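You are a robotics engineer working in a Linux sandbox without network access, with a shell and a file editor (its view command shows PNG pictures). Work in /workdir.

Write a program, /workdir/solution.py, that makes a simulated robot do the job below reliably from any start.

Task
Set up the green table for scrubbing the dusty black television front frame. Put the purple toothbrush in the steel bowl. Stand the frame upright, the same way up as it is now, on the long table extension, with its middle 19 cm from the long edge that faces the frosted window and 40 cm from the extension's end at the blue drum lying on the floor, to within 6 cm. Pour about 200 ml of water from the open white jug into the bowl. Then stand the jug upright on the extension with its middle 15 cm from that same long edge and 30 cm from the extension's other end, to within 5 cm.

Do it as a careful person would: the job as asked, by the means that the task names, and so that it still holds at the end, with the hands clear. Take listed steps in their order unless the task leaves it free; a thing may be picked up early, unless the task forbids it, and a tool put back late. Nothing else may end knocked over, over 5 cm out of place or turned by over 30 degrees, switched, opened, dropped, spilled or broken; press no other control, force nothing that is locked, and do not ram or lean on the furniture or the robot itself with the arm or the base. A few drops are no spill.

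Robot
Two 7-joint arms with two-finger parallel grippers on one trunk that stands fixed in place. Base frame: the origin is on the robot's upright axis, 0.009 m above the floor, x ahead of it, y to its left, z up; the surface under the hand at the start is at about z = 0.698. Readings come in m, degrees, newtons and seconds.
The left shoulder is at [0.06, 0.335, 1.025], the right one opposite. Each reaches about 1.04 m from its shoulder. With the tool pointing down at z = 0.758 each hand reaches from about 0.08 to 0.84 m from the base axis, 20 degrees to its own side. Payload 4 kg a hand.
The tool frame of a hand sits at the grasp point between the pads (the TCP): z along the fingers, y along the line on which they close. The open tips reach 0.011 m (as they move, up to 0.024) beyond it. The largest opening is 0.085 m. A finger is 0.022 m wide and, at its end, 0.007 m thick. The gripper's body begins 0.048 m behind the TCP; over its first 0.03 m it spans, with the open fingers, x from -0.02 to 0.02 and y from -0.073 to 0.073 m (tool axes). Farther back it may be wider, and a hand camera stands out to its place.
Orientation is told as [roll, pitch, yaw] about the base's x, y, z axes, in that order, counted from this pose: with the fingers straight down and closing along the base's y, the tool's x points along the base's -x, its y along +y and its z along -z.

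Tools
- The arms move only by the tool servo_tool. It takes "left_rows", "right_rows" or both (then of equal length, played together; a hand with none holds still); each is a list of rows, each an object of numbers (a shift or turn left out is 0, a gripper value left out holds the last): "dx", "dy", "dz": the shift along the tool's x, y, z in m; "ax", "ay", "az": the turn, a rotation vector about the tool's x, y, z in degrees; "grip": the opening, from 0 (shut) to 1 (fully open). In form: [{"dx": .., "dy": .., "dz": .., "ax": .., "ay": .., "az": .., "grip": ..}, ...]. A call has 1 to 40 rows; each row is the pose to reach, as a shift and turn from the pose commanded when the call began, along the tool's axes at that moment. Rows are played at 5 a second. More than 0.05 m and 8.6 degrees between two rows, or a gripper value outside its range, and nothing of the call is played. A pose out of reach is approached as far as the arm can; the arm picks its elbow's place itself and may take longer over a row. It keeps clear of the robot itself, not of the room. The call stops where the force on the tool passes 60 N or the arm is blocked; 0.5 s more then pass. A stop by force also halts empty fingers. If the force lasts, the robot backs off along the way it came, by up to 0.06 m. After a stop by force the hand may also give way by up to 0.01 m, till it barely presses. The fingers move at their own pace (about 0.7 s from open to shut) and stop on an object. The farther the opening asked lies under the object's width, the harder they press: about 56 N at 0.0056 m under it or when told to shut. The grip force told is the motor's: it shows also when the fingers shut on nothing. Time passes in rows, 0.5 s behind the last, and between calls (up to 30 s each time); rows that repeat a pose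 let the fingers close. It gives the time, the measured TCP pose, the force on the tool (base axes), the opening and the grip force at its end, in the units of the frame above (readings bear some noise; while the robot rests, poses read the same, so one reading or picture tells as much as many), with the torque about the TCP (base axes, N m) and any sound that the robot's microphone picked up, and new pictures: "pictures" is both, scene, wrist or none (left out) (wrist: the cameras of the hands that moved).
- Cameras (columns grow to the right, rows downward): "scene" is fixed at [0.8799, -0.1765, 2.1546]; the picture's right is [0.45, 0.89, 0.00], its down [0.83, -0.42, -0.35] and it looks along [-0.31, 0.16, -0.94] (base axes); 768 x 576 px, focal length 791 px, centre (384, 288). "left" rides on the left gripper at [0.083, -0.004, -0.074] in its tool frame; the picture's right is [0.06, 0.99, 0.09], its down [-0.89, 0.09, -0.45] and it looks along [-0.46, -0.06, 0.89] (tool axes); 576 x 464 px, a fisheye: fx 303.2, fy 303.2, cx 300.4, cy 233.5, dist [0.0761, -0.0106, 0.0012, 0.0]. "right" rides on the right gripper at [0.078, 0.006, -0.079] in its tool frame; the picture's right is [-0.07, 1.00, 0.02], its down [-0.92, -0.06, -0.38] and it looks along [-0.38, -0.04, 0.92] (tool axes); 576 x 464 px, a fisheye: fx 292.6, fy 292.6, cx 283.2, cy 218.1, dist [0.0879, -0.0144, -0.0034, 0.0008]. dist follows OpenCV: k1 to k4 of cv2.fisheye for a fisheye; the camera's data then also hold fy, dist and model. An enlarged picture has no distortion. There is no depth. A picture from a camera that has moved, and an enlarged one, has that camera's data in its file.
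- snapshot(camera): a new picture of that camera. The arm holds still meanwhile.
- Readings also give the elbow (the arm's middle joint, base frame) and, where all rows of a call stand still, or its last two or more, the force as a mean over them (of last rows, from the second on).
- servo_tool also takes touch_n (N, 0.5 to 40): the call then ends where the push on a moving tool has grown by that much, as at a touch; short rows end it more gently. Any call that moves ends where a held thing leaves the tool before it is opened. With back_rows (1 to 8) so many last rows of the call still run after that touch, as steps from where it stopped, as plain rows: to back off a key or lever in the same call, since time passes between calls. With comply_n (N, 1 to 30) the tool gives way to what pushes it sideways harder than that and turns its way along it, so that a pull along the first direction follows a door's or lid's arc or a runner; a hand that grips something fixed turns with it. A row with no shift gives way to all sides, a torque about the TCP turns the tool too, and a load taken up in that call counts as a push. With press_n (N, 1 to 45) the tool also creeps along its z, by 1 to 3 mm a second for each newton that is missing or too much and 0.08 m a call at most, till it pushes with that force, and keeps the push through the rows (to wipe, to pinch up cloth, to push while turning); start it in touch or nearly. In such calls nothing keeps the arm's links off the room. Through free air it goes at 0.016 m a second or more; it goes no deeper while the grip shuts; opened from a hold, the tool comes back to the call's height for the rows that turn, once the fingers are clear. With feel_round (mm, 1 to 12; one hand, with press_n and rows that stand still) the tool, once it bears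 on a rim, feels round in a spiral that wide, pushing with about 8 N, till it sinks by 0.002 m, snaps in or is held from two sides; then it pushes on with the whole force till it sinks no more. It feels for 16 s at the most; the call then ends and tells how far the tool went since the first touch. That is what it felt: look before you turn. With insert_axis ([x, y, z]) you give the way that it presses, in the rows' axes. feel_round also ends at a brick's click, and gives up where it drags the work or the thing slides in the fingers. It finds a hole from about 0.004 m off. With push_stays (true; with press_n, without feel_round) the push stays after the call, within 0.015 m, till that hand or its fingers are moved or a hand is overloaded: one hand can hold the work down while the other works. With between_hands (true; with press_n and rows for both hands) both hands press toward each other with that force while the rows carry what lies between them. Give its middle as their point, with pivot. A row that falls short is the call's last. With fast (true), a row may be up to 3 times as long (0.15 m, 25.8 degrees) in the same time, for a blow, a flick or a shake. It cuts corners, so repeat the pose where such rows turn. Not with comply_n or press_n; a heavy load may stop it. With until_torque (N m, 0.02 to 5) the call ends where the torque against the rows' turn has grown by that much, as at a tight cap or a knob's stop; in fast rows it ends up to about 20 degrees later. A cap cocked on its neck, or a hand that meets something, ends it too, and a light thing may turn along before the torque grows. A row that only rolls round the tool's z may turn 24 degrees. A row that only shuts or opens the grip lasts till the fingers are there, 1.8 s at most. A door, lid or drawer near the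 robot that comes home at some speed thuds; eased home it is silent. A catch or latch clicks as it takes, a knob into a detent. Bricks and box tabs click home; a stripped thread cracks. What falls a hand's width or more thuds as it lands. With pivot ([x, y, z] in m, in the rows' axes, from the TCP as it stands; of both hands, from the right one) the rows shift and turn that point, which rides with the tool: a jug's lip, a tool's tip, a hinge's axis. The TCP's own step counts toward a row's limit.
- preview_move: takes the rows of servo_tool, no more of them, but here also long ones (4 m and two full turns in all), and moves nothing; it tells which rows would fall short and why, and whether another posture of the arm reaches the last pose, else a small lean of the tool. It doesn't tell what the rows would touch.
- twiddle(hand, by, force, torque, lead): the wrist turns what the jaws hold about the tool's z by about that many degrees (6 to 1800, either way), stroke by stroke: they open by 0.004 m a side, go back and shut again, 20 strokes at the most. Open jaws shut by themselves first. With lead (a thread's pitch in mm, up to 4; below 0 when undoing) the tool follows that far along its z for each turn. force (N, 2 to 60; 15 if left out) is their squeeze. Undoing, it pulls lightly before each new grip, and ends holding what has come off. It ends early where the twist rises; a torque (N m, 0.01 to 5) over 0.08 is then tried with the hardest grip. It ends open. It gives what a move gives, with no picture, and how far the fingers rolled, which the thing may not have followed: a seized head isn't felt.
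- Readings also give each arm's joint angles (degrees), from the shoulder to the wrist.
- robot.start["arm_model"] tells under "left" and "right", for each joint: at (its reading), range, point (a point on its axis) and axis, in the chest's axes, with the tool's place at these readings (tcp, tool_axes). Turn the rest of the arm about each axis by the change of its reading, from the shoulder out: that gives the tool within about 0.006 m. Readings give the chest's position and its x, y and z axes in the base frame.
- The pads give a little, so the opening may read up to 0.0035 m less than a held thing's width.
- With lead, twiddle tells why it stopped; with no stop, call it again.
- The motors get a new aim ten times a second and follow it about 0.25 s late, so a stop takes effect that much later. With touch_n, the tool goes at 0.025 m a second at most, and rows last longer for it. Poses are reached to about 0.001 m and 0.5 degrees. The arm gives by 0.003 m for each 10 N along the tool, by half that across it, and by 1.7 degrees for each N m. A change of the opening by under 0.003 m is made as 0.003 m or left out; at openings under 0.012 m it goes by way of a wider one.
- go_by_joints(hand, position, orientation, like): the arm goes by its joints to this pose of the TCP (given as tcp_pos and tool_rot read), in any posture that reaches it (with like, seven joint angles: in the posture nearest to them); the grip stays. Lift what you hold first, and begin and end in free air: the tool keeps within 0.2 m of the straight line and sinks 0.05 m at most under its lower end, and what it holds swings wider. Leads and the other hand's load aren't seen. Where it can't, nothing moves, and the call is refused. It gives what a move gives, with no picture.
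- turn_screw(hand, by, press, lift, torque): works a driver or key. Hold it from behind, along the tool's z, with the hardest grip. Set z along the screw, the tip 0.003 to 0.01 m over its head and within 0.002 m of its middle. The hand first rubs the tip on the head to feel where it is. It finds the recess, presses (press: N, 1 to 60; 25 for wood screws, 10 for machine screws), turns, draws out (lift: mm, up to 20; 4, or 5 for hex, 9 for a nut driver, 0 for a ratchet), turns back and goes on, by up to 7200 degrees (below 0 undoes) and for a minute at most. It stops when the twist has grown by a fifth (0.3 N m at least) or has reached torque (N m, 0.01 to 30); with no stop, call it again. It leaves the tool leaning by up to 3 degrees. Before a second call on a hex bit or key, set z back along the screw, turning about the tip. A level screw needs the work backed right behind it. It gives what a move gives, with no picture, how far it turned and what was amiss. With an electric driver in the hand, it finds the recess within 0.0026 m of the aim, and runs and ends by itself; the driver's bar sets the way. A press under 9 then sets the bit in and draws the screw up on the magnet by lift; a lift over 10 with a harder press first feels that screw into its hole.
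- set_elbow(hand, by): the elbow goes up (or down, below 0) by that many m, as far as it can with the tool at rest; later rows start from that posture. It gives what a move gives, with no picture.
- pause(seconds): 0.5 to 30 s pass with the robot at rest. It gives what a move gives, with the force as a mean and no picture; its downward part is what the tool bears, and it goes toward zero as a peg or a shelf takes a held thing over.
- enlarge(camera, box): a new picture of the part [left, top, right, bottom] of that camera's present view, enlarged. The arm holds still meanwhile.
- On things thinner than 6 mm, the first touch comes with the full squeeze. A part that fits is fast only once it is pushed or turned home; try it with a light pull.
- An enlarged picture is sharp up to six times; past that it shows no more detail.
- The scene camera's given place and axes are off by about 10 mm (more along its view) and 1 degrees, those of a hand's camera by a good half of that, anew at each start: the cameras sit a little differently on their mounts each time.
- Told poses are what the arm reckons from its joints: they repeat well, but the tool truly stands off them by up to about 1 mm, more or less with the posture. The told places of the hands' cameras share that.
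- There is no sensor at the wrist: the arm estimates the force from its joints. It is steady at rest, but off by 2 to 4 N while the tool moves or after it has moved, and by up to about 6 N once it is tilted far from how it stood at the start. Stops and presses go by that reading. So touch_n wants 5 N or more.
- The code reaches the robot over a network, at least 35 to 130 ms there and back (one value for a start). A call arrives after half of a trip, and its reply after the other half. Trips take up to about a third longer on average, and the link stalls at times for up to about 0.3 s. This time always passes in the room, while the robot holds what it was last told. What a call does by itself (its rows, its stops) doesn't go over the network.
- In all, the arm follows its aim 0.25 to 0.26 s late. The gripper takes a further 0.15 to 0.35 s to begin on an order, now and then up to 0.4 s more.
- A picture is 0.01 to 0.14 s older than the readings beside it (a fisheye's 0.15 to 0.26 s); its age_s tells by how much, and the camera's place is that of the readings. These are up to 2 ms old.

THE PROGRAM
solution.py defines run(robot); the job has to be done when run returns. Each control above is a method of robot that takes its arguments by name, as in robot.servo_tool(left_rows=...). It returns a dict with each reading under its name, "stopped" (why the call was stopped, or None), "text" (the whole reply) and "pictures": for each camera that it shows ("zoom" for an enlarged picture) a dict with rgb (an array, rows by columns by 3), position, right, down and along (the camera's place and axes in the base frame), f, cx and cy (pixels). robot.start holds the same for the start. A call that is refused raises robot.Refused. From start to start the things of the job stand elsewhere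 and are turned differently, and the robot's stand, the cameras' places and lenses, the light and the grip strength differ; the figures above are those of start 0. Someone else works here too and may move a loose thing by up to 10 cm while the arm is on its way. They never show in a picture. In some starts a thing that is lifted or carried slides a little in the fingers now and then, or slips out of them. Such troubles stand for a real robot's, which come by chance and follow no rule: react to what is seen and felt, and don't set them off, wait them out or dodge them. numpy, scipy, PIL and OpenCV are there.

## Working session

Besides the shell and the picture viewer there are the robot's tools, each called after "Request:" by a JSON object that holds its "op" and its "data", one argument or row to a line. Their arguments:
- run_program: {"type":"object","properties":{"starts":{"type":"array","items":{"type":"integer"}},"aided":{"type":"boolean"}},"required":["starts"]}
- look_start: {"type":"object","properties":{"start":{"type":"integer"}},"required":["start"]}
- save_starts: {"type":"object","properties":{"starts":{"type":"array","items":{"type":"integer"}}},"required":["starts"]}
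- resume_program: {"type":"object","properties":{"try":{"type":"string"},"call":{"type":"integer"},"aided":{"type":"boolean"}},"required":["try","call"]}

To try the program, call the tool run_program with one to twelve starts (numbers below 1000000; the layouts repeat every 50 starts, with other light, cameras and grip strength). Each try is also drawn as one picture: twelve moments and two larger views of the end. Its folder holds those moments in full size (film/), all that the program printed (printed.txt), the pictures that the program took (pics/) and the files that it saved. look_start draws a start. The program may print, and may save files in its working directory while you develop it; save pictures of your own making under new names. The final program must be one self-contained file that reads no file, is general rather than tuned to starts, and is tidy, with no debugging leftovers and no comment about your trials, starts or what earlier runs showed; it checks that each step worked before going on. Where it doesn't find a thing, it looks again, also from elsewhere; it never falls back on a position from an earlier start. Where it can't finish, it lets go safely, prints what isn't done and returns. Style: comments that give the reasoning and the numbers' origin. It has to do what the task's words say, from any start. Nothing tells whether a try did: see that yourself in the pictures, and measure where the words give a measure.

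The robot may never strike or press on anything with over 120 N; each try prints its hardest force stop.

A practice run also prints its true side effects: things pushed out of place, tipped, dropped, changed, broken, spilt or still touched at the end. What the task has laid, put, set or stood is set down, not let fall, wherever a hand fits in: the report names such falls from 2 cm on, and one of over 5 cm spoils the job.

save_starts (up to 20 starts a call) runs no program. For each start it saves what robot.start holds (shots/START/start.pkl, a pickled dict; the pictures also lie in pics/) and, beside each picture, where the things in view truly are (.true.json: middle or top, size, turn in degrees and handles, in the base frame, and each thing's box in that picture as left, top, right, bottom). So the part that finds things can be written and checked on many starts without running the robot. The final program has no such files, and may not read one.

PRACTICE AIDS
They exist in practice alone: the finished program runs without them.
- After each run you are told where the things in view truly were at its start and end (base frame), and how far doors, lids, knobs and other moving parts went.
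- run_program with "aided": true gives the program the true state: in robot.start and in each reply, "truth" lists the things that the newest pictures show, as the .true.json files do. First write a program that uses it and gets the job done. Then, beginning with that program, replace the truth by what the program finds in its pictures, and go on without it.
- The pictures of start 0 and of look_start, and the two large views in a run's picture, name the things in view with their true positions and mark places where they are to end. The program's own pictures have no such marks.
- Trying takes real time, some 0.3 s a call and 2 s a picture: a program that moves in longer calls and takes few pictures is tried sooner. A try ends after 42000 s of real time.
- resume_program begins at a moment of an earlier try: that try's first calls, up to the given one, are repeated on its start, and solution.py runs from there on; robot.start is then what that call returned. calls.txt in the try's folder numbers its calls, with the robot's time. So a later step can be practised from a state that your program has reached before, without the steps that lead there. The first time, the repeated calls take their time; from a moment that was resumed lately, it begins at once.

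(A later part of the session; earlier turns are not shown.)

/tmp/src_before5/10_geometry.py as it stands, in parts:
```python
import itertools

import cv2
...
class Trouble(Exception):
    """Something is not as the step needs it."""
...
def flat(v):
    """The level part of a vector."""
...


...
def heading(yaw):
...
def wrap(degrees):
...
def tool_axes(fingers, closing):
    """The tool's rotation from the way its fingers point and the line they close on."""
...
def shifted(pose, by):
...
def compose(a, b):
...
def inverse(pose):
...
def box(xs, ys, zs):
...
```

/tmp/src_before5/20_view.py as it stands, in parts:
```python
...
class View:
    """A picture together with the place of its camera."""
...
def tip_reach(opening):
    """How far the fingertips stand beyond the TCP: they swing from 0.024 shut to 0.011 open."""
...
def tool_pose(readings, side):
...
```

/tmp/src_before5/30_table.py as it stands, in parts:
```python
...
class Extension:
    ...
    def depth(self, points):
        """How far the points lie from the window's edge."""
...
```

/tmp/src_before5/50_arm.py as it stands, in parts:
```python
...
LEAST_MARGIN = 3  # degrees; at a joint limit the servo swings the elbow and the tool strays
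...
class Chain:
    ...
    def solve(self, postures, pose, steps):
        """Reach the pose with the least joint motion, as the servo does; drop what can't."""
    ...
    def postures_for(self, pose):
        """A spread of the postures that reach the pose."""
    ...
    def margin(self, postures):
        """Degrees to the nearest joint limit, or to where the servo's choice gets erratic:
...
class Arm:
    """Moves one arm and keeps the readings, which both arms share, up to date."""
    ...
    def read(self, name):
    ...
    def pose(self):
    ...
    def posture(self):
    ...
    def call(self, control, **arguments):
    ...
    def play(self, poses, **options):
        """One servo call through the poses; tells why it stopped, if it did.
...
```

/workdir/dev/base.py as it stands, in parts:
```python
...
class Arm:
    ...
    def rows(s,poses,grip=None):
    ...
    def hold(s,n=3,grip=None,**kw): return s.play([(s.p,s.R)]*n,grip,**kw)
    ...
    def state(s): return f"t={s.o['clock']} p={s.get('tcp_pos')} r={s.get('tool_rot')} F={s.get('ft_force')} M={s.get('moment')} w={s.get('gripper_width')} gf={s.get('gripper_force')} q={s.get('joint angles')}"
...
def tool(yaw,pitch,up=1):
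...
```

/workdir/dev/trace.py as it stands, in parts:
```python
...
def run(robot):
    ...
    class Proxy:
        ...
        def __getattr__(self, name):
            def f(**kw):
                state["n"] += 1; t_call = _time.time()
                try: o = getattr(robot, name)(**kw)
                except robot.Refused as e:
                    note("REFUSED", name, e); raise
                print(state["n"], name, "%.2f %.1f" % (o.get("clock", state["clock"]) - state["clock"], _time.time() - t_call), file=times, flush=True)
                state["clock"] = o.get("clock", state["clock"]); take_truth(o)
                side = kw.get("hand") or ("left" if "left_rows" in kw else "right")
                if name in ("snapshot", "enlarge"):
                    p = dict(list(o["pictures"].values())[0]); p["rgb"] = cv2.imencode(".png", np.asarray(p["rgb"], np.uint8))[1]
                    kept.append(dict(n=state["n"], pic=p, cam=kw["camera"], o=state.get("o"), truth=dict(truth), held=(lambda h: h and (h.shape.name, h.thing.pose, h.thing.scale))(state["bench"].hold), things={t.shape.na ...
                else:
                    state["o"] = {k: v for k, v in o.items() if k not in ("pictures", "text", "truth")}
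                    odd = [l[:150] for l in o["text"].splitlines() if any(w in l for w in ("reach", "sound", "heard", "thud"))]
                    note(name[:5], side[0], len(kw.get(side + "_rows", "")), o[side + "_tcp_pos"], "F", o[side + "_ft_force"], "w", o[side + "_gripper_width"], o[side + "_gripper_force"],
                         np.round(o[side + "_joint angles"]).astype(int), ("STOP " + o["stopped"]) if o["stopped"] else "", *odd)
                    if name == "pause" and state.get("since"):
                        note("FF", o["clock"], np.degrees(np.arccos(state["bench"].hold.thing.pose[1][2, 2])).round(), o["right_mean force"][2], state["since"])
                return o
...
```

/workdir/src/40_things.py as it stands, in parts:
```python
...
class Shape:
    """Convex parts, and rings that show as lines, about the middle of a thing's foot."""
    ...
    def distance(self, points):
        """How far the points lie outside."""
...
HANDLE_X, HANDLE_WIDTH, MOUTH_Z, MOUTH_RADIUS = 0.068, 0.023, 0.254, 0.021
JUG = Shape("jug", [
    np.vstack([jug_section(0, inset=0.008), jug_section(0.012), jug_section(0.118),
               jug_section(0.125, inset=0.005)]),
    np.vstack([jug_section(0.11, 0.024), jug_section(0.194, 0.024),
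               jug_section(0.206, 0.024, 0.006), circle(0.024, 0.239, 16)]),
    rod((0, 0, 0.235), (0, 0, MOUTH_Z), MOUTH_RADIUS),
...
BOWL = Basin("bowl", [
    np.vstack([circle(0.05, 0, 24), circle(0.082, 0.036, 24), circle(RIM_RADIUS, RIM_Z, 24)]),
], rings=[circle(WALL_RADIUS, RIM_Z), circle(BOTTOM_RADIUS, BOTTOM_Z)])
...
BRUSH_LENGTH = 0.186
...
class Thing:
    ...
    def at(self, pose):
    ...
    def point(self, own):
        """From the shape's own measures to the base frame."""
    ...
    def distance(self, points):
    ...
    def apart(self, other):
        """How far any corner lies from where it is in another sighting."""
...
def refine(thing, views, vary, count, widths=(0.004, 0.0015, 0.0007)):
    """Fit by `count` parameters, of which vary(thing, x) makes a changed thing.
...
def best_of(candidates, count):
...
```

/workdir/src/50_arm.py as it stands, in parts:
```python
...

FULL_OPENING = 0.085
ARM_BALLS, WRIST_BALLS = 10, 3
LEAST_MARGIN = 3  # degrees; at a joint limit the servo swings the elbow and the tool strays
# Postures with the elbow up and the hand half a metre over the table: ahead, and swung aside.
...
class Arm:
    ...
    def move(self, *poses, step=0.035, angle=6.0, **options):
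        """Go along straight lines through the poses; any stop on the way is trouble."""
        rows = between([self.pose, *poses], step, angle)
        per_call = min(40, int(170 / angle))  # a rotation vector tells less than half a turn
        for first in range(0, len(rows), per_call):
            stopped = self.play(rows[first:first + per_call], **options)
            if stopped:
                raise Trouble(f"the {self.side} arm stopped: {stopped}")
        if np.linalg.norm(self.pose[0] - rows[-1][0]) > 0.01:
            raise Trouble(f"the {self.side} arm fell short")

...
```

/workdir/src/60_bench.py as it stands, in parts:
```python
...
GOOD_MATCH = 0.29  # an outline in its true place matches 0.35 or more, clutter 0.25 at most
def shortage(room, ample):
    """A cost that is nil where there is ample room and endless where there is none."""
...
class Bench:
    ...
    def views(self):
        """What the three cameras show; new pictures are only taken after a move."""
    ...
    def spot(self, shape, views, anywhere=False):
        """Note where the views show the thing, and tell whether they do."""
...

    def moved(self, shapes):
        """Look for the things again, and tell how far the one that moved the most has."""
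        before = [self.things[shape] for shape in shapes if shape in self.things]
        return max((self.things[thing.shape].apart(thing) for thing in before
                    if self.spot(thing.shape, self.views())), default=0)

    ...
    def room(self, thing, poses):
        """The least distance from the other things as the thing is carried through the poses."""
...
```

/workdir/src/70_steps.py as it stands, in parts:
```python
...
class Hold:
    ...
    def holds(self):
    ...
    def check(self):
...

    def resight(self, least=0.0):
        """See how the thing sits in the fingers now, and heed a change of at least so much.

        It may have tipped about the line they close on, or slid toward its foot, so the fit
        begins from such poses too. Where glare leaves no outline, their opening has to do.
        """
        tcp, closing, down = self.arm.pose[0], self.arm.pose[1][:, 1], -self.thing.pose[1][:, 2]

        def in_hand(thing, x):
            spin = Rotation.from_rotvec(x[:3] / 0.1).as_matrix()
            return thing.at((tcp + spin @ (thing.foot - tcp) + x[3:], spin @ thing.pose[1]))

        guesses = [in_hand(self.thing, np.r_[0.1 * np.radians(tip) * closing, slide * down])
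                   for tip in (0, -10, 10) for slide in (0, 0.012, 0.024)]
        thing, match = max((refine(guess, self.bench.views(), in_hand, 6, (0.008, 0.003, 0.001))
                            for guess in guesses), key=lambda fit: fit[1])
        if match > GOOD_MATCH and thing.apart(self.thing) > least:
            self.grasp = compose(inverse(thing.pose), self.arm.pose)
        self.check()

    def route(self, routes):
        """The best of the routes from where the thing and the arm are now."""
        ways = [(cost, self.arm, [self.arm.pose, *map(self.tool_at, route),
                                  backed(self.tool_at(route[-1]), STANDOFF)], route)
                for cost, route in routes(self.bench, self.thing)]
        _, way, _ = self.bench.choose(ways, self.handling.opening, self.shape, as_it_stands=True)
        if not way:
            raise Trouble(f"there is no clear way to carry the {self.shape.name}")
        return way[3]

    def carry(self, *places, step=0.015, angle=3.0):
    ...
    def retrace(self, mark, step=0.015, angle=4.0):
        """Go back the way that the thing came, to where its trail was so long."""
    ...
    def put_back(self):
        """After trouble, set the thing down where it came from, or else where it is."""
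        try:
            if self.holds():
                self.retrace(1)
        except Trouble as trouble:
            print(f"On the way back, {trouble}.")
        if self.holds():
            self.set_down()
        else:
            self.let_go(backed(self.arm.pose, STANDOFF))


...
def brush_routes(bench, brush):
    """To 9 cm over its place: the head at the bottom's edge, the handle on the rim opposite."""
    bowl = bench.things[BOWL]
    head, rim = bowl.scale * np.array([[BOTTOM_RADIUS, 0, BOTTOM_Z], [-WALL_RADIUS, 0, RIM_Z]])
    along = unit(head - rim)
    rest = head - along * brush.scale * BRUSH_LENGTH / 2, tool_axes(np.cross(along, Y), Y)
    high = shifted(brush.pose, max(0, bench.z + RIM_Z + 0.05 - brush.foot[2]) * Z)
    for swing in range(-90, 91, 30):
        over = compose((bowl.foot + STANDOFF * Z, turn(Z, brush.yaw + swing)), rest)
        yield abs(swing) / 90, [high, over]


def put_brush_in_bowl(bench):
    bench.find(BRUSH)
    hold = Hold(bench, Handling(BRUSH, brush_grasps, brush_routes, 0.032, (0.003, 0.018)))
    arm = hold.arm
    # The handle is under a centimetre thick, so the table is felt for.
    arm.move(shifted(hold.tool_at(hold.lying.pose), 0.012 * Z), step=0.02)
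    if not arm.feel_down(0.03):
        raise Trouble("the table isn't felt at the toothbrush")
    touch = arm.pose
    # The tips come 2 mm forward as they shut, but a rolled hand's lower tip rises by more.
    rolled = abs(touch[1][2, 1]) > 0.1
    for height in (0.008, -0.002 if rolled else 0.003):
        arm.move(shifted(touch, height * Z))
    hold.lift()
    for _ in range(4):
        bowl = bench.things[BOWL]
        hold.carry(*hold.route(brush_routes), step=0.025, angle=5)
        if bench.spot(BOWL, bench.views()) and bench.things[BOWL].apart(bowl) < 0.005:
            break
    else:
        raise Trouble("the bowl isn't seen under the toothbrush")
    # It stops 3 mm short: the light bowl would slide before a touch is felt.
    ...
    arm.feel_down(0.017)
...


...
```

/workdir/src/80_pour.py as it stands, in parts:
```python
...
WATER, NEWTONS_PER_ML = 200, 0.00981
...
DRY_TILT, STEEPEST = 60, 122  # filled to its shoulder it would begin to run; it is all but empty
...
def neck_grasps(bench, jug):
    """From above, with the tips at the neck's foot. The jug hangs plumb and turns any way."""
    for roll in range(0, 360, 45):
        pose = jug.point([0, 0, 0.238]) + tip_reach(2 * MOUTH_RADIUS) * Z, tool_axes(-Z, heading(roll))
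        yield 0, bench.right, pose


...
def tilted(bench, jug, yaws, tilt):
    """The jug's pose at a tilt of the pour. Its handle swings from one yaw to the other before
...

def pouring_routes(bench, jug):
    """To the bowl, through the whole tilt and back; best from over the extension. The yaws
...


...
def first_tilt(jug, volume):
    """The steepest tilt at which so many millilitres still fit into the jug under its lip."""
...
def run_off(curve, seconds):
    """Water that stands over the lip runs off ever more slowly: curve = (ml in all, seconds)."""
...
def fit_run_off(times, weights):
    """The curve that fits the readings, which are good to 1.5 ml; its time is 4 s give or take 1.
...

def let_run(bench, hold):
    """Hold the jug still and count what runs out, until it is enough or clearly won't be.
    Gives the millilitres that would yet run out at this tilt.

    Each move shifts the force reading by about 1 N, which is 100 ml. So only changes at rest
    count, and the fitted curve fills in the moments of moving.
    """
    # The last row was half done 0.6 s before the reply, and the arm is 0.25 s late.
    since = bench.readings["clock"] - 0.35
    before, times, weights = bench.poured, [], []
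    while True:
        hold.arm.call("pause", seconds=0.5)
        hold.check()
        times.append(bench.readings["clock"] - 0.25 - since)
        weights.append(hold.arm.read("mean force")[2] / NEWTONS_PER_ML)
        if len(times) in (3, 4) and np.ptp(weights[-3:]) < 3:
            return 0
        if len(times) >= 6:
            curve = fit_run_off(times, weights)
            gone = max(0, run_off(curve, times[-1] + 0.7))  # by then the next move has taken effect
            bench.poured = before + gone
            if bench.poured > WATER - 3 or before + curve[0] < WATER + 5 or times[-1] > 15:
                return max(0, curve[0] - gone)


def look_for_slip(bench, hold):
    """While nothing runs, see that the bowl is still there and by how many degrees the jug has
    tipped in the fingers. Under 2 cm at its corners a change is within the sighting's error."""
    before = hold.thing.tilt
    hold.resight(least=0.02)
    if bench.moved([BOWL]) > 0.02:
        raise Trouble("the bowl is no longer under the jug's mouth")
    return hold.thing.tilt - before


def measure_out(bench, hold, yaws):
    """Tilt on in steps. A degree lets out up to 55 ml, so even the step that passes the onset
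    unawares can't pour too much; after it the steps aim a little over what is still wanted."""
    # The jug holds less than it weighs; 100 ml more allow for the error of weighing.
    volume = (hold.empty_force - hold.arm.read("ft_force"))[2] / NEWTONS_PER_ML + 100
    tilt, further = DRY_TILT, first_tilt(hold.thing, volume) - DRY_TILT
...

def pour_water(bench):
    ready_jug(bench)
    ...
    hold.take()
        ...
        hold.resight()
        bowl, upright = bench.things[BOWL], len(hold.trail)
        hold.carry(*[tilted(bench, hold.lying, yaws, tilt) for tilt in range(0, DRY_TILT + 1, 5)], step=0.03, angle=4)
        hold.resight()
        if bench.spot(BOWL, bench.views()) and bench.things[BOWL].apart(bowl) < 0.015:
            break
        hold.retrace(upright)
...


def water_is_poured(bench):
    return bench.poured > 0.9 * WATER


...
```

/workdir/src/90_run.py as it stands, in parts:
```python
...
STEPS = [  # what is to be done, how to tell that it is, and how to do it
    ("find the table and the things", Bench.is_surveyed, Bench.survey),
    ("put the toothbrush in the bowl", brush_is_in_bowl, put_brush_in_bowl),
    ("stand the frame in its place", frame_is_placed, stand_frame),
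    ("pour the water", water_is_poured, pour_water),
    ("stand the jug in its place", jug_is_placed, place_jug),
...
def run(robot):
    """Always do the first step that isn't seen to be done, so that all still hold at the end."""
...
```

```bash
cd /workdir && python3 - <<'E'
def sub(f,a,b):
    s=open(f).read(); assert s.count(a)==1,(f,a,s.count(a)); open(f,'w').write(s.replace(a,b))
def between(f,a,b,new):
    s=open(f).read(); i=s.index(a); j=s.index(b,i); open(f,'w').write(s[:i]+new+s[j:])
between('src/70_steps.py','    def resight(self','    def route(self','''    def resight(self, least=0.0):
        """See how the thing sits in the fingers now, and heed a change of at least so much.

        It may have tipped about the line they close on, swung back under its own weight or
        slid toward its foot, so the fit begins from such poses too. Where glare leaves no
        outline, the fingers' opening has to do.
        """
        views, held, (tcp, tool) = self.bench.views(), self.thing, self.arm.pose
        _, side, up = held.pose[1].T

        def in_hand(thing, x):
            spin = Rotation.from_rotvec(x[:3] / 0.1).as_matrix()
            return thing.at((tcp + spin @ (thing.foot - tcp) + x[3:], spin @ thing.pose[1]))

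        rough = []
        for tip, swing, slide in box((0, -12, 12), (0, 18, 36), (0, 0.012, 0.024)):
            x = np.r_[0.1 * np.radians(tip * tool[:, 1] + swing * side), -slide * up]
            rough.append(refine(in_hand(held, x), views, in_hand, 6, [0.008])[::-1])
        thing, match = max((refine(guess, views, in_hand, 6, (0.008, 0.003, 0.001))
                            for guess in best_of(rough, 5)), key=lambda fit: fit[1])
        if match > GOOD_MATCH and thing.apart(held) > least:
            self.grasp = compose(inverse(thing.pose), self.arm.pose)
        self.check()

''')
sub('src/70_steps.py','''            if self.holds():
                self.retrace(1)
''','''            if self.holds():
                self.retrace(1)
                if self.shape is JUG:  # it must not be let go askew
                    self.resight(least=0.02)
                    self.retrace(1)
''')
sub('src/70_steps.py','''        bowl = bench.things[BOWL]
        hold.carry(*hold.route(brush_routes), step=0.025, angle=5)
        if bench.spot(BOWL, bench.views()) and bench.things[BOWL].apart(bowl) < 0.005:
''','''        hold.carry(*hold.route(brush_routes), step=0.025, angle=5)
        if bench.is_still_there(BOWL, 0.005):
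''')
sub('src/60_bench.py','''    def moved(self, shapes):''','''    def is_still_there(self, shape, within):
        """Whether the thing is seen, and so near to where it was."""
        before = self.things[shape]
        return self.spot(shape, self.views()) and self.things[shape].apart(before) < within

    def moved(self, shapes):''')
between('src/80_pour.py','def let_run(','def pour_water(','''def let_run(bench, hold):
    """Hold the jug still and count what runs out, until it is enough or clearly won't be.
    Gives the millilitres that would yet run out at this tilt.

    Each move shifts the force reading by about 1 N, which is 100 ml. So only changes at rest
    count, and the fitted curve fills in the moments of moving.
    """
    # The last row was half done 0.6 s before the reply, and the arm is 0.25 s late.
    since = bench.readings["clock"] - 0.35
    before, times, weights = bench.poured, [], []
    while True:
        hold.arm.call("pause", seconds=0.5)  # a reading a second
        hold.check()
        times.append(bench.readings["clock"] - 0.25 - since)
        weights.append(hold.arm.read("mean force")[2] / NEWTONS_PER_ML)
        if len(times) < 3:
            continue
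        if len(times) < 5 and np.ptp(weights[-3:]) < 3:
            bench.poured = before
            return 0
        # Tilting back takes effect 0.7 s after a reading: is this one or the next the nearer?
        curve = fit_run_off(times, weights)
        now, later, in_all = before + run_off(curve, times[-1] + np.r_[0.7, 1.7, np.inf]).clip(0)
        bench.poured = now
        falls_short = len(times) >= 6 and in_all < WATER - 10
        if now + later > 2 * WATER or falls_short or times[-1] > 15:
            return in_all - now


def look_for_slip(bench, hold):
    """See that the bowl is still there, and by how many degrees the jug has tipped in the
    fingers. Under 2 cm at its corners, a change is within the error of the sighting."""
    before = hold.thing.tilt
    hold.resight(least=0.02)
    if not bench.is_still_there(BOWL, 0.02):
        raise Trouble("the bowl is no longer seen under the jug's mouth")
    return hold.thing.tilt - before


def measure_out(bench, hold, yaws):
    """Tilt as far as is sure to be dry, then on in steps, with a look whenever nothing runs.

    A degree lets out about 45 ml, so even a step of 2.5 degrees that passes the onset unawares
    can't pour too much. The steps aim 30 percent over what is still wanted, so that the pour
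    ends by tilting back in time, which is finer than a small step can be.
    """
    # The jug holds less than it weighs; 200 ml more allow for the error of weighing.
    volume = (hold.empty_force - hold.arm.read("ft_force"))[2] / NEWTONS_PER_ML + 200
    tilt, to_come = first_tilt(hold.thing, volume), 0
    tilt_through(bench, hold, yaws, np.r_[DRY_TILT:tilt:2.5, tilt])
    hold.arm.call("pause", seconds=6)  # after this long move the water sloshes
    while not water_is_poured(bench):
        if to_come < 2:
            tilt += look_for_slip(bench, hold)
        tilt += np.clip((1.3 * (WATER - bench.poured) - to_come) / 45, 0.4, 2.5)
        if tilt > STEEPEST:
            raise Trouble("no more water runs from the jug")
        tilt_through(bench, hold, yaws, [tilt])
        to_come = let_run(bench, hold)


''')
sub('src/80_pour.py','''def pouring_routes(bench, jug):''','''def tilt_through(bench, hold, yaws, tilts):
    hold.carry(*[tilted(bench, hold.lying, yaws, tilt) for tilt in tilts], step=0.03, angle=4)


def pouring_routes(bench, jug):''')
sub('src/80_pour.py','''        bowl, upright = bench.things[BOWL], len(hold.trail)
        hold.carry(*[tilted(bench, hold.lying, yaws, tilt) for tilt in range(0, DRY_TILT + 1, 5)], step=0.03, angle=4)
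        hold.resight()
        if bench.spot(BOWL, bench.views()) and bench.things[BOWL].apart(bowl) < 0.015:
''','''        upright = len(hold.trail)
        tilt_through(bench, hold, yaws, range(0, DRY_TILT + 1, 5))
        hold.resight()
        if bench.is_still_there(BOWL, 0.015):
''')
sub('src/80_pour.py','''    return bench.poured > 0.9 * WATER
''','''    """The smallest step of the tilt would add more than the 15 ml that may be missing."""
    return bench.poured > WATER - 15
''')
E
./b clean; awk 'length>100{print FILENAME":"FNR": "length}' src/*.py | wc -l; cat dev/fake.py
```

```text
1644 solution.py
24
# kinematic dry run of the planner on true layouts
exec(open('dev/lib.py').read())
class Fake:
    class Refused(Exception): pass
    def __init__(s,st):
        s.start=st; s.ch={k:Chain(st,k) for k in('left','right')}; s.o={k:v for k,v in st.items() if k!='pictures'}; s.w=0.012; s.minm=99; s.n=0
    def put(s,side,q):
        p,R=(a[0] for a in s.ch[side].forward(q[None])[:2]); s.n+=1
        s.o[side+'_joint angles']=q; s.o[side+'_tcp_pos']=p; s.o[side+'_tool_rot']=Rotation.from_matrix(R@FINGERS_DOWN).as_euler('xyz',degrees=True); s.o['stopped']=None
        return dict(s.o)
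    def go_by_joints(s,hand,position,orientation,like): return s.put(hand,np.array(like))
    def pause(s,seconds): return dict(s.o)
    def servo_tool(s,touch_n=None,**kw):
        (k,rows),=kw.items(); side=k[:-5]; P=tool_pose(s.o,side); q=np.array(s.o[side+'_joint angles'],float)[None]
        if touch_n: rows=rows[:-9]
        for r in rows:
            g=lambda *n:np.array([r.get(x,0) for x in n],float)
            q,ok=s.ch[side].solve(q,compose(P,(g('dx','dy','dz'),Rotation.from_rotvec(g('ax','ay','az'),degrees=True).as_matrix())),3)
            if not ok[0]: print('   unreachable',q.round())
            s.minm=min(s.minm,s.ch[side].margin(q)[0])
            if 'grip' in r: s.o[side+'_gripper_width']=max(0.0175,r['grip']*0.085)
        o=s.put(side,q[0]); o['stopped']='touch' if touch_n else None; return o
import warnings; warnings.simplefilter('ignore')
def bench_for(s,jit=None):
    T=true(s); r=Fake(pickle.load(open(f'shots/{s}/start.pkl','rb'))); b=Bench(r)
    for a in b.arms: a.swing(ASIDE)
    e=T['extension']; b.z=e['top'][2]; sc=e['size'][0]/1.28; E=b.extension=Extension.__new__(Extension)
    E.along=-heading(e['yaw']); E.across=np.cross(E.along,Z); E.width=e['size'][1]; E.origin=np.array(e['top'])-E.across*E.width/2; E.ends=np.array([-.5,.5])*e['size'][0]; E.drum_end=1
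    for sh,n in ((JUG,'jug'),(BOWL,'bowl'),(FRAME,'frame'),(BRUSH,'toothbrush')):
        b.things[sh]=Thing(sh,(flat(T[n]['centre'])+b.z*Z,turn(Z,T[n]['yaw'])),sc)
    b.views=lambda *a:[]; b.view=lambda c:None; b.spot=lambda sh,v,anywhere=False:True
    return b
note=lambda *a:None
Hold.resight=lambda s:None
Hold.holds=lambda s:s.arm.opening<0.02
def measure_out(b,hold,yaws):
    hold.carry(*[tilted(b,hold.lying,yaws,t) for t in range(60,116,5)]); b.poured=200; print(' yaws',yaws.round(),end='')
_init=Hold.__init__
def init(self,b,h):
    t=time.time(); c,w,q=h.plan(b,b.things[h.shape])
    if w:
        tr=w[1].chain.follow(q[None],w[2][:1]+between(w[2],0.05,12))[:,0]
        print(' |',h.grasps.__name__[:2],w[1].side[0],'c%.1f/%.1f m%.0f g%.0f'%(w[0],c,w[1].chain.margin(tr).min(),1000*b.gaps(w[1],tr,h.opening,h.shape).min()),*([q.round().astype(int)] if V else []),end='')
    _init(self,b,h)
Hold.__init__=init
V='v' in sys.argv
if __name__=='__main__':
  for s in [int(x) for x in sys.argv[1:] if x!='v']:
    b=bench_for(s%50); t0=time.time(); mv=''
    if s>=50:
        rg=np.random.default_rng(s); sh=[BOWL,JUG,BOWL,JUG,FRAME,BRUSH][rg.integers(6)]; t=b.things[sh]
        while True:
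            d=rg.uniform(.05,.1)*heading(rg.uniform(0,360))
            if s>=200: sh=(JUG,BOWL,BOWL)[s//100-2]; t=b.things[sh]; d=rg.uniform(.06,.1)*heading(rg.normal((80,-130,60)[s//100-2],25))
            p=shifted(t.pose,d)
            if b.room(t,[p])>0.015 and b.extension.depth(p[0])>0.06 and (sh is BRUSH or t.at(p).distance(b.things[BRUSH].point(BRUSH.skin)).min()>0.015): break
        b.things[sh]=t.at(p); mv='%s%s'%(sh.name[:2],(100*d[:2]).round().astype(int))
    print('%2d %4.0f'%(s,b.things[JUG].yaw),mv,end='')
    for f in (put_brush_in_bowl,stand_frame,pour_water):
        try: f(b); b.clear_hands()
        except Trouble as e:
            print(' !!',f.__name__,e,end=''); b.hold=None
            for a in b.arms: a.swing(ASIDE)
    print(' min %.0f n%d %.0fs'%(b.robot.minm,b.robot.n,time.time()-t0),flush=True)
```

```bash
cd /workdir && awk 'length>100{print FILENAME":"FNR": "$0}' src/*.py; python3 -m pyflakes solution.py 2>&1 | head; python3 -m pycodestyle --version 2>&1 | head -1
```

```text
src/20_view.py:21:         self.carrier = (np.zeros(3), np.eye(3)) if camera == "scene" else tool_pose(readings, camera)
src/30_table.py:109:         patches = cv2.connectedComponents(cv2.morphologyEx(top, cv2.MORPH_OPEN, np.ones((11, 11))))[1]
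src/30_table.py:130:         self.width = np.percentile(depth[top & (abs(run - self.ends[1 - self.drum_end]) < 0.15)], 99)
src/40_things.py:112:     np.vstack([box((-0.145, 0.145), [-0.082], (0, 0.004)), box((-0.169, 0.169), [0.06], (0, 0.004))]),
src/40_things.py:123: BRUSH = Shape("toothbrush", [box((-BRUSH_LENGTH / 2, BRUSH_LENGTH / 2), (-0.006, 0.006), (0, 0.015))])
src/40_things.py:286:             shade = [view.at(points[abs(run - end) < 0.025]).mean() for end in (run.min(), run.max())]
src/50_arm.py:39:             spin = spin @ (np.eye(3) + np.sin(angle) * cross + (1 - np.cos(angle)) * (cross @ cross))
src/50_arm.py:41:         return spin @ self.tool[0] + shift, spin @ self.tool[1], np.stack(points, 1), np.stack(axes, 1)
src/50_arm.py:71:             track = np.vstack([track, postures[None]])[:, reached & (self.margin(postures) > LEAST_MARGIN)]
src/50_arm.py:89:                              (opening / 2 + 0.018, -0.032, 0.016), (opening / 2 + 0.002, 0.005, 0.012)):
src/50_arm.py:92:         centres = np.concatenate([shoulder + shares * (elbow - shoulder), elbow + shares * (wrist - elbow),
src/50_arm.py:160:         return any(self.play(rows[first:first + 40], touch_n=7) for first in range(0, len(rows), 40))
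src/60_bench.py:21:         self.arms = self.left, self.right = [Arm(robot, s, self.readings) for s in ("left", "right")]
src/60_bench.py:33:         view = View(self.robot.snapshot(camera=camera)["pictures"][camera], camera, dict(self.readings))
src/60_bench.py:136:         # The robot itself: the plate that bears the arms, its mast, this arm's column, the other arm.
src/60_bench.py:138:         column = np.maximum(np.linalg.norm(flat(centres - arm.chain.points[0]), axis=-1), z - 1.03) - 0.05
src/60_bench.py:143:         gaps += [thing.distance(centres) for shape, thing in self.things.items() if shape is not without]
src/60_bench.py:170:                 starts[key] = arm.posture[None] if as_it_stands else arm.chain.postures_for(poses[0])
src/60_bench.py:196:             net += [arm.chain.solve(end[None], shifted(pose, rise * Z), 6)[0] for rise in (0.1, 0.2, 0.3)]
src/70_steps.py:147:         """Open and withdraw. Fingers that lost the frame stay shut: they would open onto its bar."""
src/70_steps.py:264:         crowding = shortage(bench.room(frame, route), 0.03) + shortage(bench.room(frame, route[1:]), 0.07)
src/80_pour.py:20:         pose = jug.point([0, 0, 0.238]) + tip_reach(2 * MOUTH_RADIUS) * Z, tool_axes(-Z, heading(roll))
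src/80_pour.py:55:             yield abs(wrap(yaw - jug.yaw)) / 360 + turn_late / 10 + shortage(bench.room(jug, route), 0.04), route
src/90_run.py:37:     print("Not done, or not seen to be done: " + "; ".join(name for name, _, _ in STEPS[step:]) + ".")
python3.13: No module named pyflakes
python3.13: No module named pycodestyle
```

```bash
cd /workdir && python3 - <<'E'
def sub(f,a,b):
    f='src/'+f; s=open(f).read(); assert s.count(a)==1,(f,a,s.count(a)); open(f,'w').write(s.replace(a,b))
sub('10_geometry.py','import itertools\n','''"""Set up the green table for scrubbing the television frame.

The hand cameras first picture the table from several sides. That gives its height, the errors
of the cameras' mounts and the extension's edges, from which the two places are measured. The
things are found by fitting their outlines to the pictures, the toothbrush by its colour.

Then the toothbrush is laid in the bowl and the frame is carried to its place by its top bar.
The jug is turned by its neck until its handle is at hand, tilted by the handle while the
falling load tells how much has run out, and stood in its place.

Each thing is looked at again just before it is taken, and each step is checked in new pictures
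and done again if need be.
"""

import itertools
''')
sub('20_view.py','''        self.carrier = (np.zeros(3), np.eye(3)) if camera == "scene" else tool_pose(readings, camera)
''','''        base = np.zeros(3), np.eye(3)
        self.carrier = base if camera == "scene" else tool_pose(readings, camera)
''')
sub('30_table.py','''        patches = cv2.connectedComponents(cv2.morphologyEx(top, cv2.MORPH_OPEN, np.ones((11, 11))))[1]
''','''        top = cv2.morphologyEx(top, cv2.MORPH_OPEN, np.ones((11, 11)))
        patches = cv2.connectedComponents(top)[1]
''')
sub('30_table.py','''        self.width = np.percentile(depth[top & (abs(run - self.ends[1 - self.drum_end]) < 0.15)], 99)
''','''        free_end = abs(run - self.ends[1 - self.drum_end]) < 0.15
        self.width = np.percentile(depth[top & free_end], 99)
''')
sub('40_things.py','''    np.vstack([box((-0.145, 0.145), [-0.082], (0, 0.004)), box((-0.169, 0.169), [0.06], (0, 0.004))]),
''','''    np.vstack([box((-0.145, 0.145), [-0.082], (0, 0.004)),
               box((-0.169, 0.169), [0.06], (0, 0.004))]),
''')
sub('40_things.py','''BRUSH = Shape("toothbrush", [box((-BRUSH_LENGTH / 2, BRUSH_LENGTH / 2), (-0.006, 0.006), (0, 0.015))])
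''','''BRUSH = Shape("toothbrush", [
    box((-BRUSH_LENGTH / 2, BRUSH_LENGTH / 2), (-0.006, 0.006), (0, 0.015)),
])
''')
sub('40_things.py','''            shade = [view.at(points[abs(run - end) < 0.025]).mean() for end in (run.min(), run.max())]
            middle = flat(points.mean(0) + way * (run.max() + run.min()) / 2) + z * Z
''','''            ends = run.min(), run.max()
            shade = [view.at(points[abs(run - end) < 0.025]).mean() for end in ends]
            middle = flat(points.mean(0) + way * np.mean(ends)) + z * Z
''')
sub('50_arm.py','''            spin = spin @ (np.eye(3) + np.sin(angle) * cross + (1 - np.cos(angle)) * (cross @ cross))
            shift = points[-1] - spin @ point
        return spin @ self.tool[0] + shift, spin @ self.tool[1], np.stack(points, 1), np.stack(axes, 1)
''','''            spin = spin + spin @ (np.sin(angle) * cross + (1 - np.cos(angle)) * (cross @ cross))
            shift = points[-1] - spin @ point
        tcp = spin @ self.tool[0] + shift
        return tcp, spin @ self.tool[1], np.stack(points, 1), np.stack(axes, 1)
''')
sub('50_arm.py','''            track = np.vstack([track, postures[None]])[:, reached & (self.margin(postures) > LEAST_MARGIN)]
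''','''            reached &= self.margin(postures) > LEAST_MARGIN
            track = np.vstack([track, postures[None]])[:, reached]
''')
sub('50_arm.py','''                             (opening / 2 + 0.018, -0.032, 0.016), (opening / 2 + 0.002, 0.005, 0.012)):
''','''                             (opening / 2 + 0.018, -0.032, 0.016),
                             (opening / 2 + 0.002, 0.005, 0.012)):
''')
sub('50_arm.py','''        centres = np.concatenate([shoulder + shares * (elbow - shoulder), elbow + shares * (wrist - elbow),
''','''        centres = np.concatenate([shoulder + shares * (elbow - shoulder),
                                  elbow + shares * (wrist - elbow),
''')
sub('50_arm.py','''        return any(self.play(rows[first:first + 40], touch_n=7) for first in range(0, len(rows), 40))
''','''        return any(self.play(rows[first:first + MOST_ROWS], touch_n=7)
                   for first in range(0, len(rows), MOST_ROWS))
''')
sub('50_arm.py','min(40, int(170 / angle))','min(MOST_ROWS, int(170 / angle))')
sub('50_arm.py','''FULL_OPENING = 0.085
ARM_BALLS, WRIST_BALLS = 10, 3
''','''FULL_OPENING, MOST_ROWS = 0.085, 40
ARM_BALLS, WRIST_BALLS = 10, 3  # so many of the balls that cover an arm come before its hand's
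''')
sub('60_bench.py','''        self.arms = self.left, self.right = [Arm(robot, s, self.readings) for s in ("left", "right")]
''','''        self.arms = [Arm(robot, side, self.readings) for side in ("left", "right")]
        self.left, self.right = self.arms
''')
sub('60_bench.py','''        view = View(self.robot.snapshot(camera=camera)["pictures"][camera], camera, dict(self.readings))
''','''        picture = self.robot.snapshot(camera=camera)["pictures"][camera]
        view = View(picture, camera, dict(self.readings))
''')
sub('60_bench.py','''        # The robot itself: the plate that bears the arms, its mast, this arm's column, the other arm.
''','''        # The robot: the plate that bears the arms, its mast, this arm's column, the other arm.
''')
sub('60_bench.py','''        column = np.maximum(np.linalg.norm(flat(centres - arm.chain.points[0]), axis=-1), z - 1.03) - 0.05
''','''        off_axis = np.linalg.norm(flat(centres - arm.chain.points[0]), axis=-1)
        column = np.maximum(off_axis, z - 1.03) - 0.05
''')
sub('60_bench.py','''        gaps += [thing.distance(centres) for shape, thing in self.things.items() if shape is not without]
''','''        gaps += [thing.distance(centres)
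                 for shape, thing in self.things.items() if shape is not without]
''')
sub('60_bench.py','''                starts[key] = arm.posture[None] if as_it_stands else arm.chain.postures_for(poses[0])
''','''                starts[key] = (arm.posture[None] if as_it_stands
                               else arm.chain.postures_for(poses[0]))
''')
sub('60_bench.py','''            net += [arm.chain.solve(end[None], shifted(pose, rise * Z), 6)[0] for rise in (0.1, 0.2, 0.3)]
''','''            net += [arm.chain.solve(end[None], shifted(pose, rise * Z), 6)[0]
                    for rise in (0.1, 0.2, 0.3)]
''')
sub('70_steps.py','"""Open and withdraw. Fingers that lost the frame stay shut: they would open onto its bar."""','"""Open and withdraw. Fingers that lost the frame stay shut: they would hit its bar."""')
sub('70_steps.py','''        crowding = shortage(bench.room(frame, route), 0.03) + shortage(bench.room(frame, route[1:]), 0.07)
''','''        crowding = (shortage(bench.room(frame, route), 0.03) +
                    shortage(bench.room(frame, route[1:]), 0.07))
''')
sub('80_pour.py','''    for roll in range(0, 360, 45):
        pose = jug.point([0, 0, 0.238]) + tip_reach(2 * MOUTH_RADIUS) * Z, tool_axes(-Z, heading(roll))
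        yield 0, bench.right, pose
''','''    tcp = jug.point([0, 0, 0.238]) + tip_reach(2 * MOUTH_RADIUS) * Z
    for roll in range(0, 360, 45):
        yield 0, bench.right, (tcp, tool_axes(-Z, heading(roll)))
''')
sub('80_pour.py','''            yield abs(wrap(yaw - jug.yaw)) / 360 + turn_late / 10 + shortage(bench.room(jug, route), 0.04), route
''','''            crowding = shortage(bench.room(jug, route), 0.04)
            yield abs(wrap(yaw - jug.yaw)) / 360 + turn_late / 10 + crowding, route
''')
sub('90_run.py','''    print("Not done, or not seen to be done: " + "; ".join(name for name, _, _ in STEPS[step:]) + ".")
''','''    undone = "; ".join(name for name, _, _ in STEPS[step:])
    print(f"Not done, or not seen to be done: {undone}.")
''')
E
awk 'length>100{print FILENAME":"FNR": "$0}' src/*.py; ./b clean; sed -i 's/^Hold.resight=lambda s:None/Hold.resight=lambda s,least=0:None/' dev/fake.py; python3 dev/fake.py 2 7 11 | cut -c1-200; python3 - <<'E'
import ast,re
s=open('/workdir/solution.py').read(); t=ast.parse(s)
names=[n.name for n in ast.walk(t) if isinstance(n,(ast.FunctionDef,ast.ClassDef))]+[x.id for n in t.body if isinstance(n,ast.Assign) for x in ast.walk(n.targets[0]) if isinstance(x,ast.Name)]
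print('unused:',[n for n in names if len(re.findall(r'\b'+n+r'\b',s))<2])
print(re.findall(r'.*\b(?:trial|start \d|run \d|debug|TODO).*',s)); print(len(re.findall(r'\n\n\n\n',s)), [m.start() for m in re.finditer(r'[^\n]\n\n# ---',s)])
E
```

```text
1679 solution.py
 2  -92  | br r c0.4/0.4 m20 g41 | fr l c0.3/0.4 m17 g63 | ne r c0.1/0.1 m21 g159 | ha r c0.2/0.2 m24 g122 yaws [-155. -180.] min 17 n76 4s
 7  -93  | br r c1.0/1.0 m25 g35 | fr l c0.6/0.6 m23 g99 | ne r c0.1/0.1 m19 g190 | ha r c0.2/0.2 m19 g119 yaws [-155. -180.] min 18 n73 4s
11   78  | br r c1.0/1.2 m32 g29 | fr l c0.6/0.6 m18 g90 | ne r c0.4/0.4 m19 g46 | ha r c0.3/0.3 m23 g118 yaws [-140. -170.] min 18 n73 5s
unused: []
[]
0 [942]
```

```bash
cd /workdir && python3 - <<'E'
s=open('dev/trace.py').read()
s=s.replace('''                state["n"] += 1; t_call = _time.time()
''','''                state["n"] += 1; t_call = _time.time()
                if t_call - t_start > 8000: raise RuntimeError("real time cutoff")
''')
open('dev/trace.py','w').write(s)
E
./b
```

```text
1755 solution.py
```

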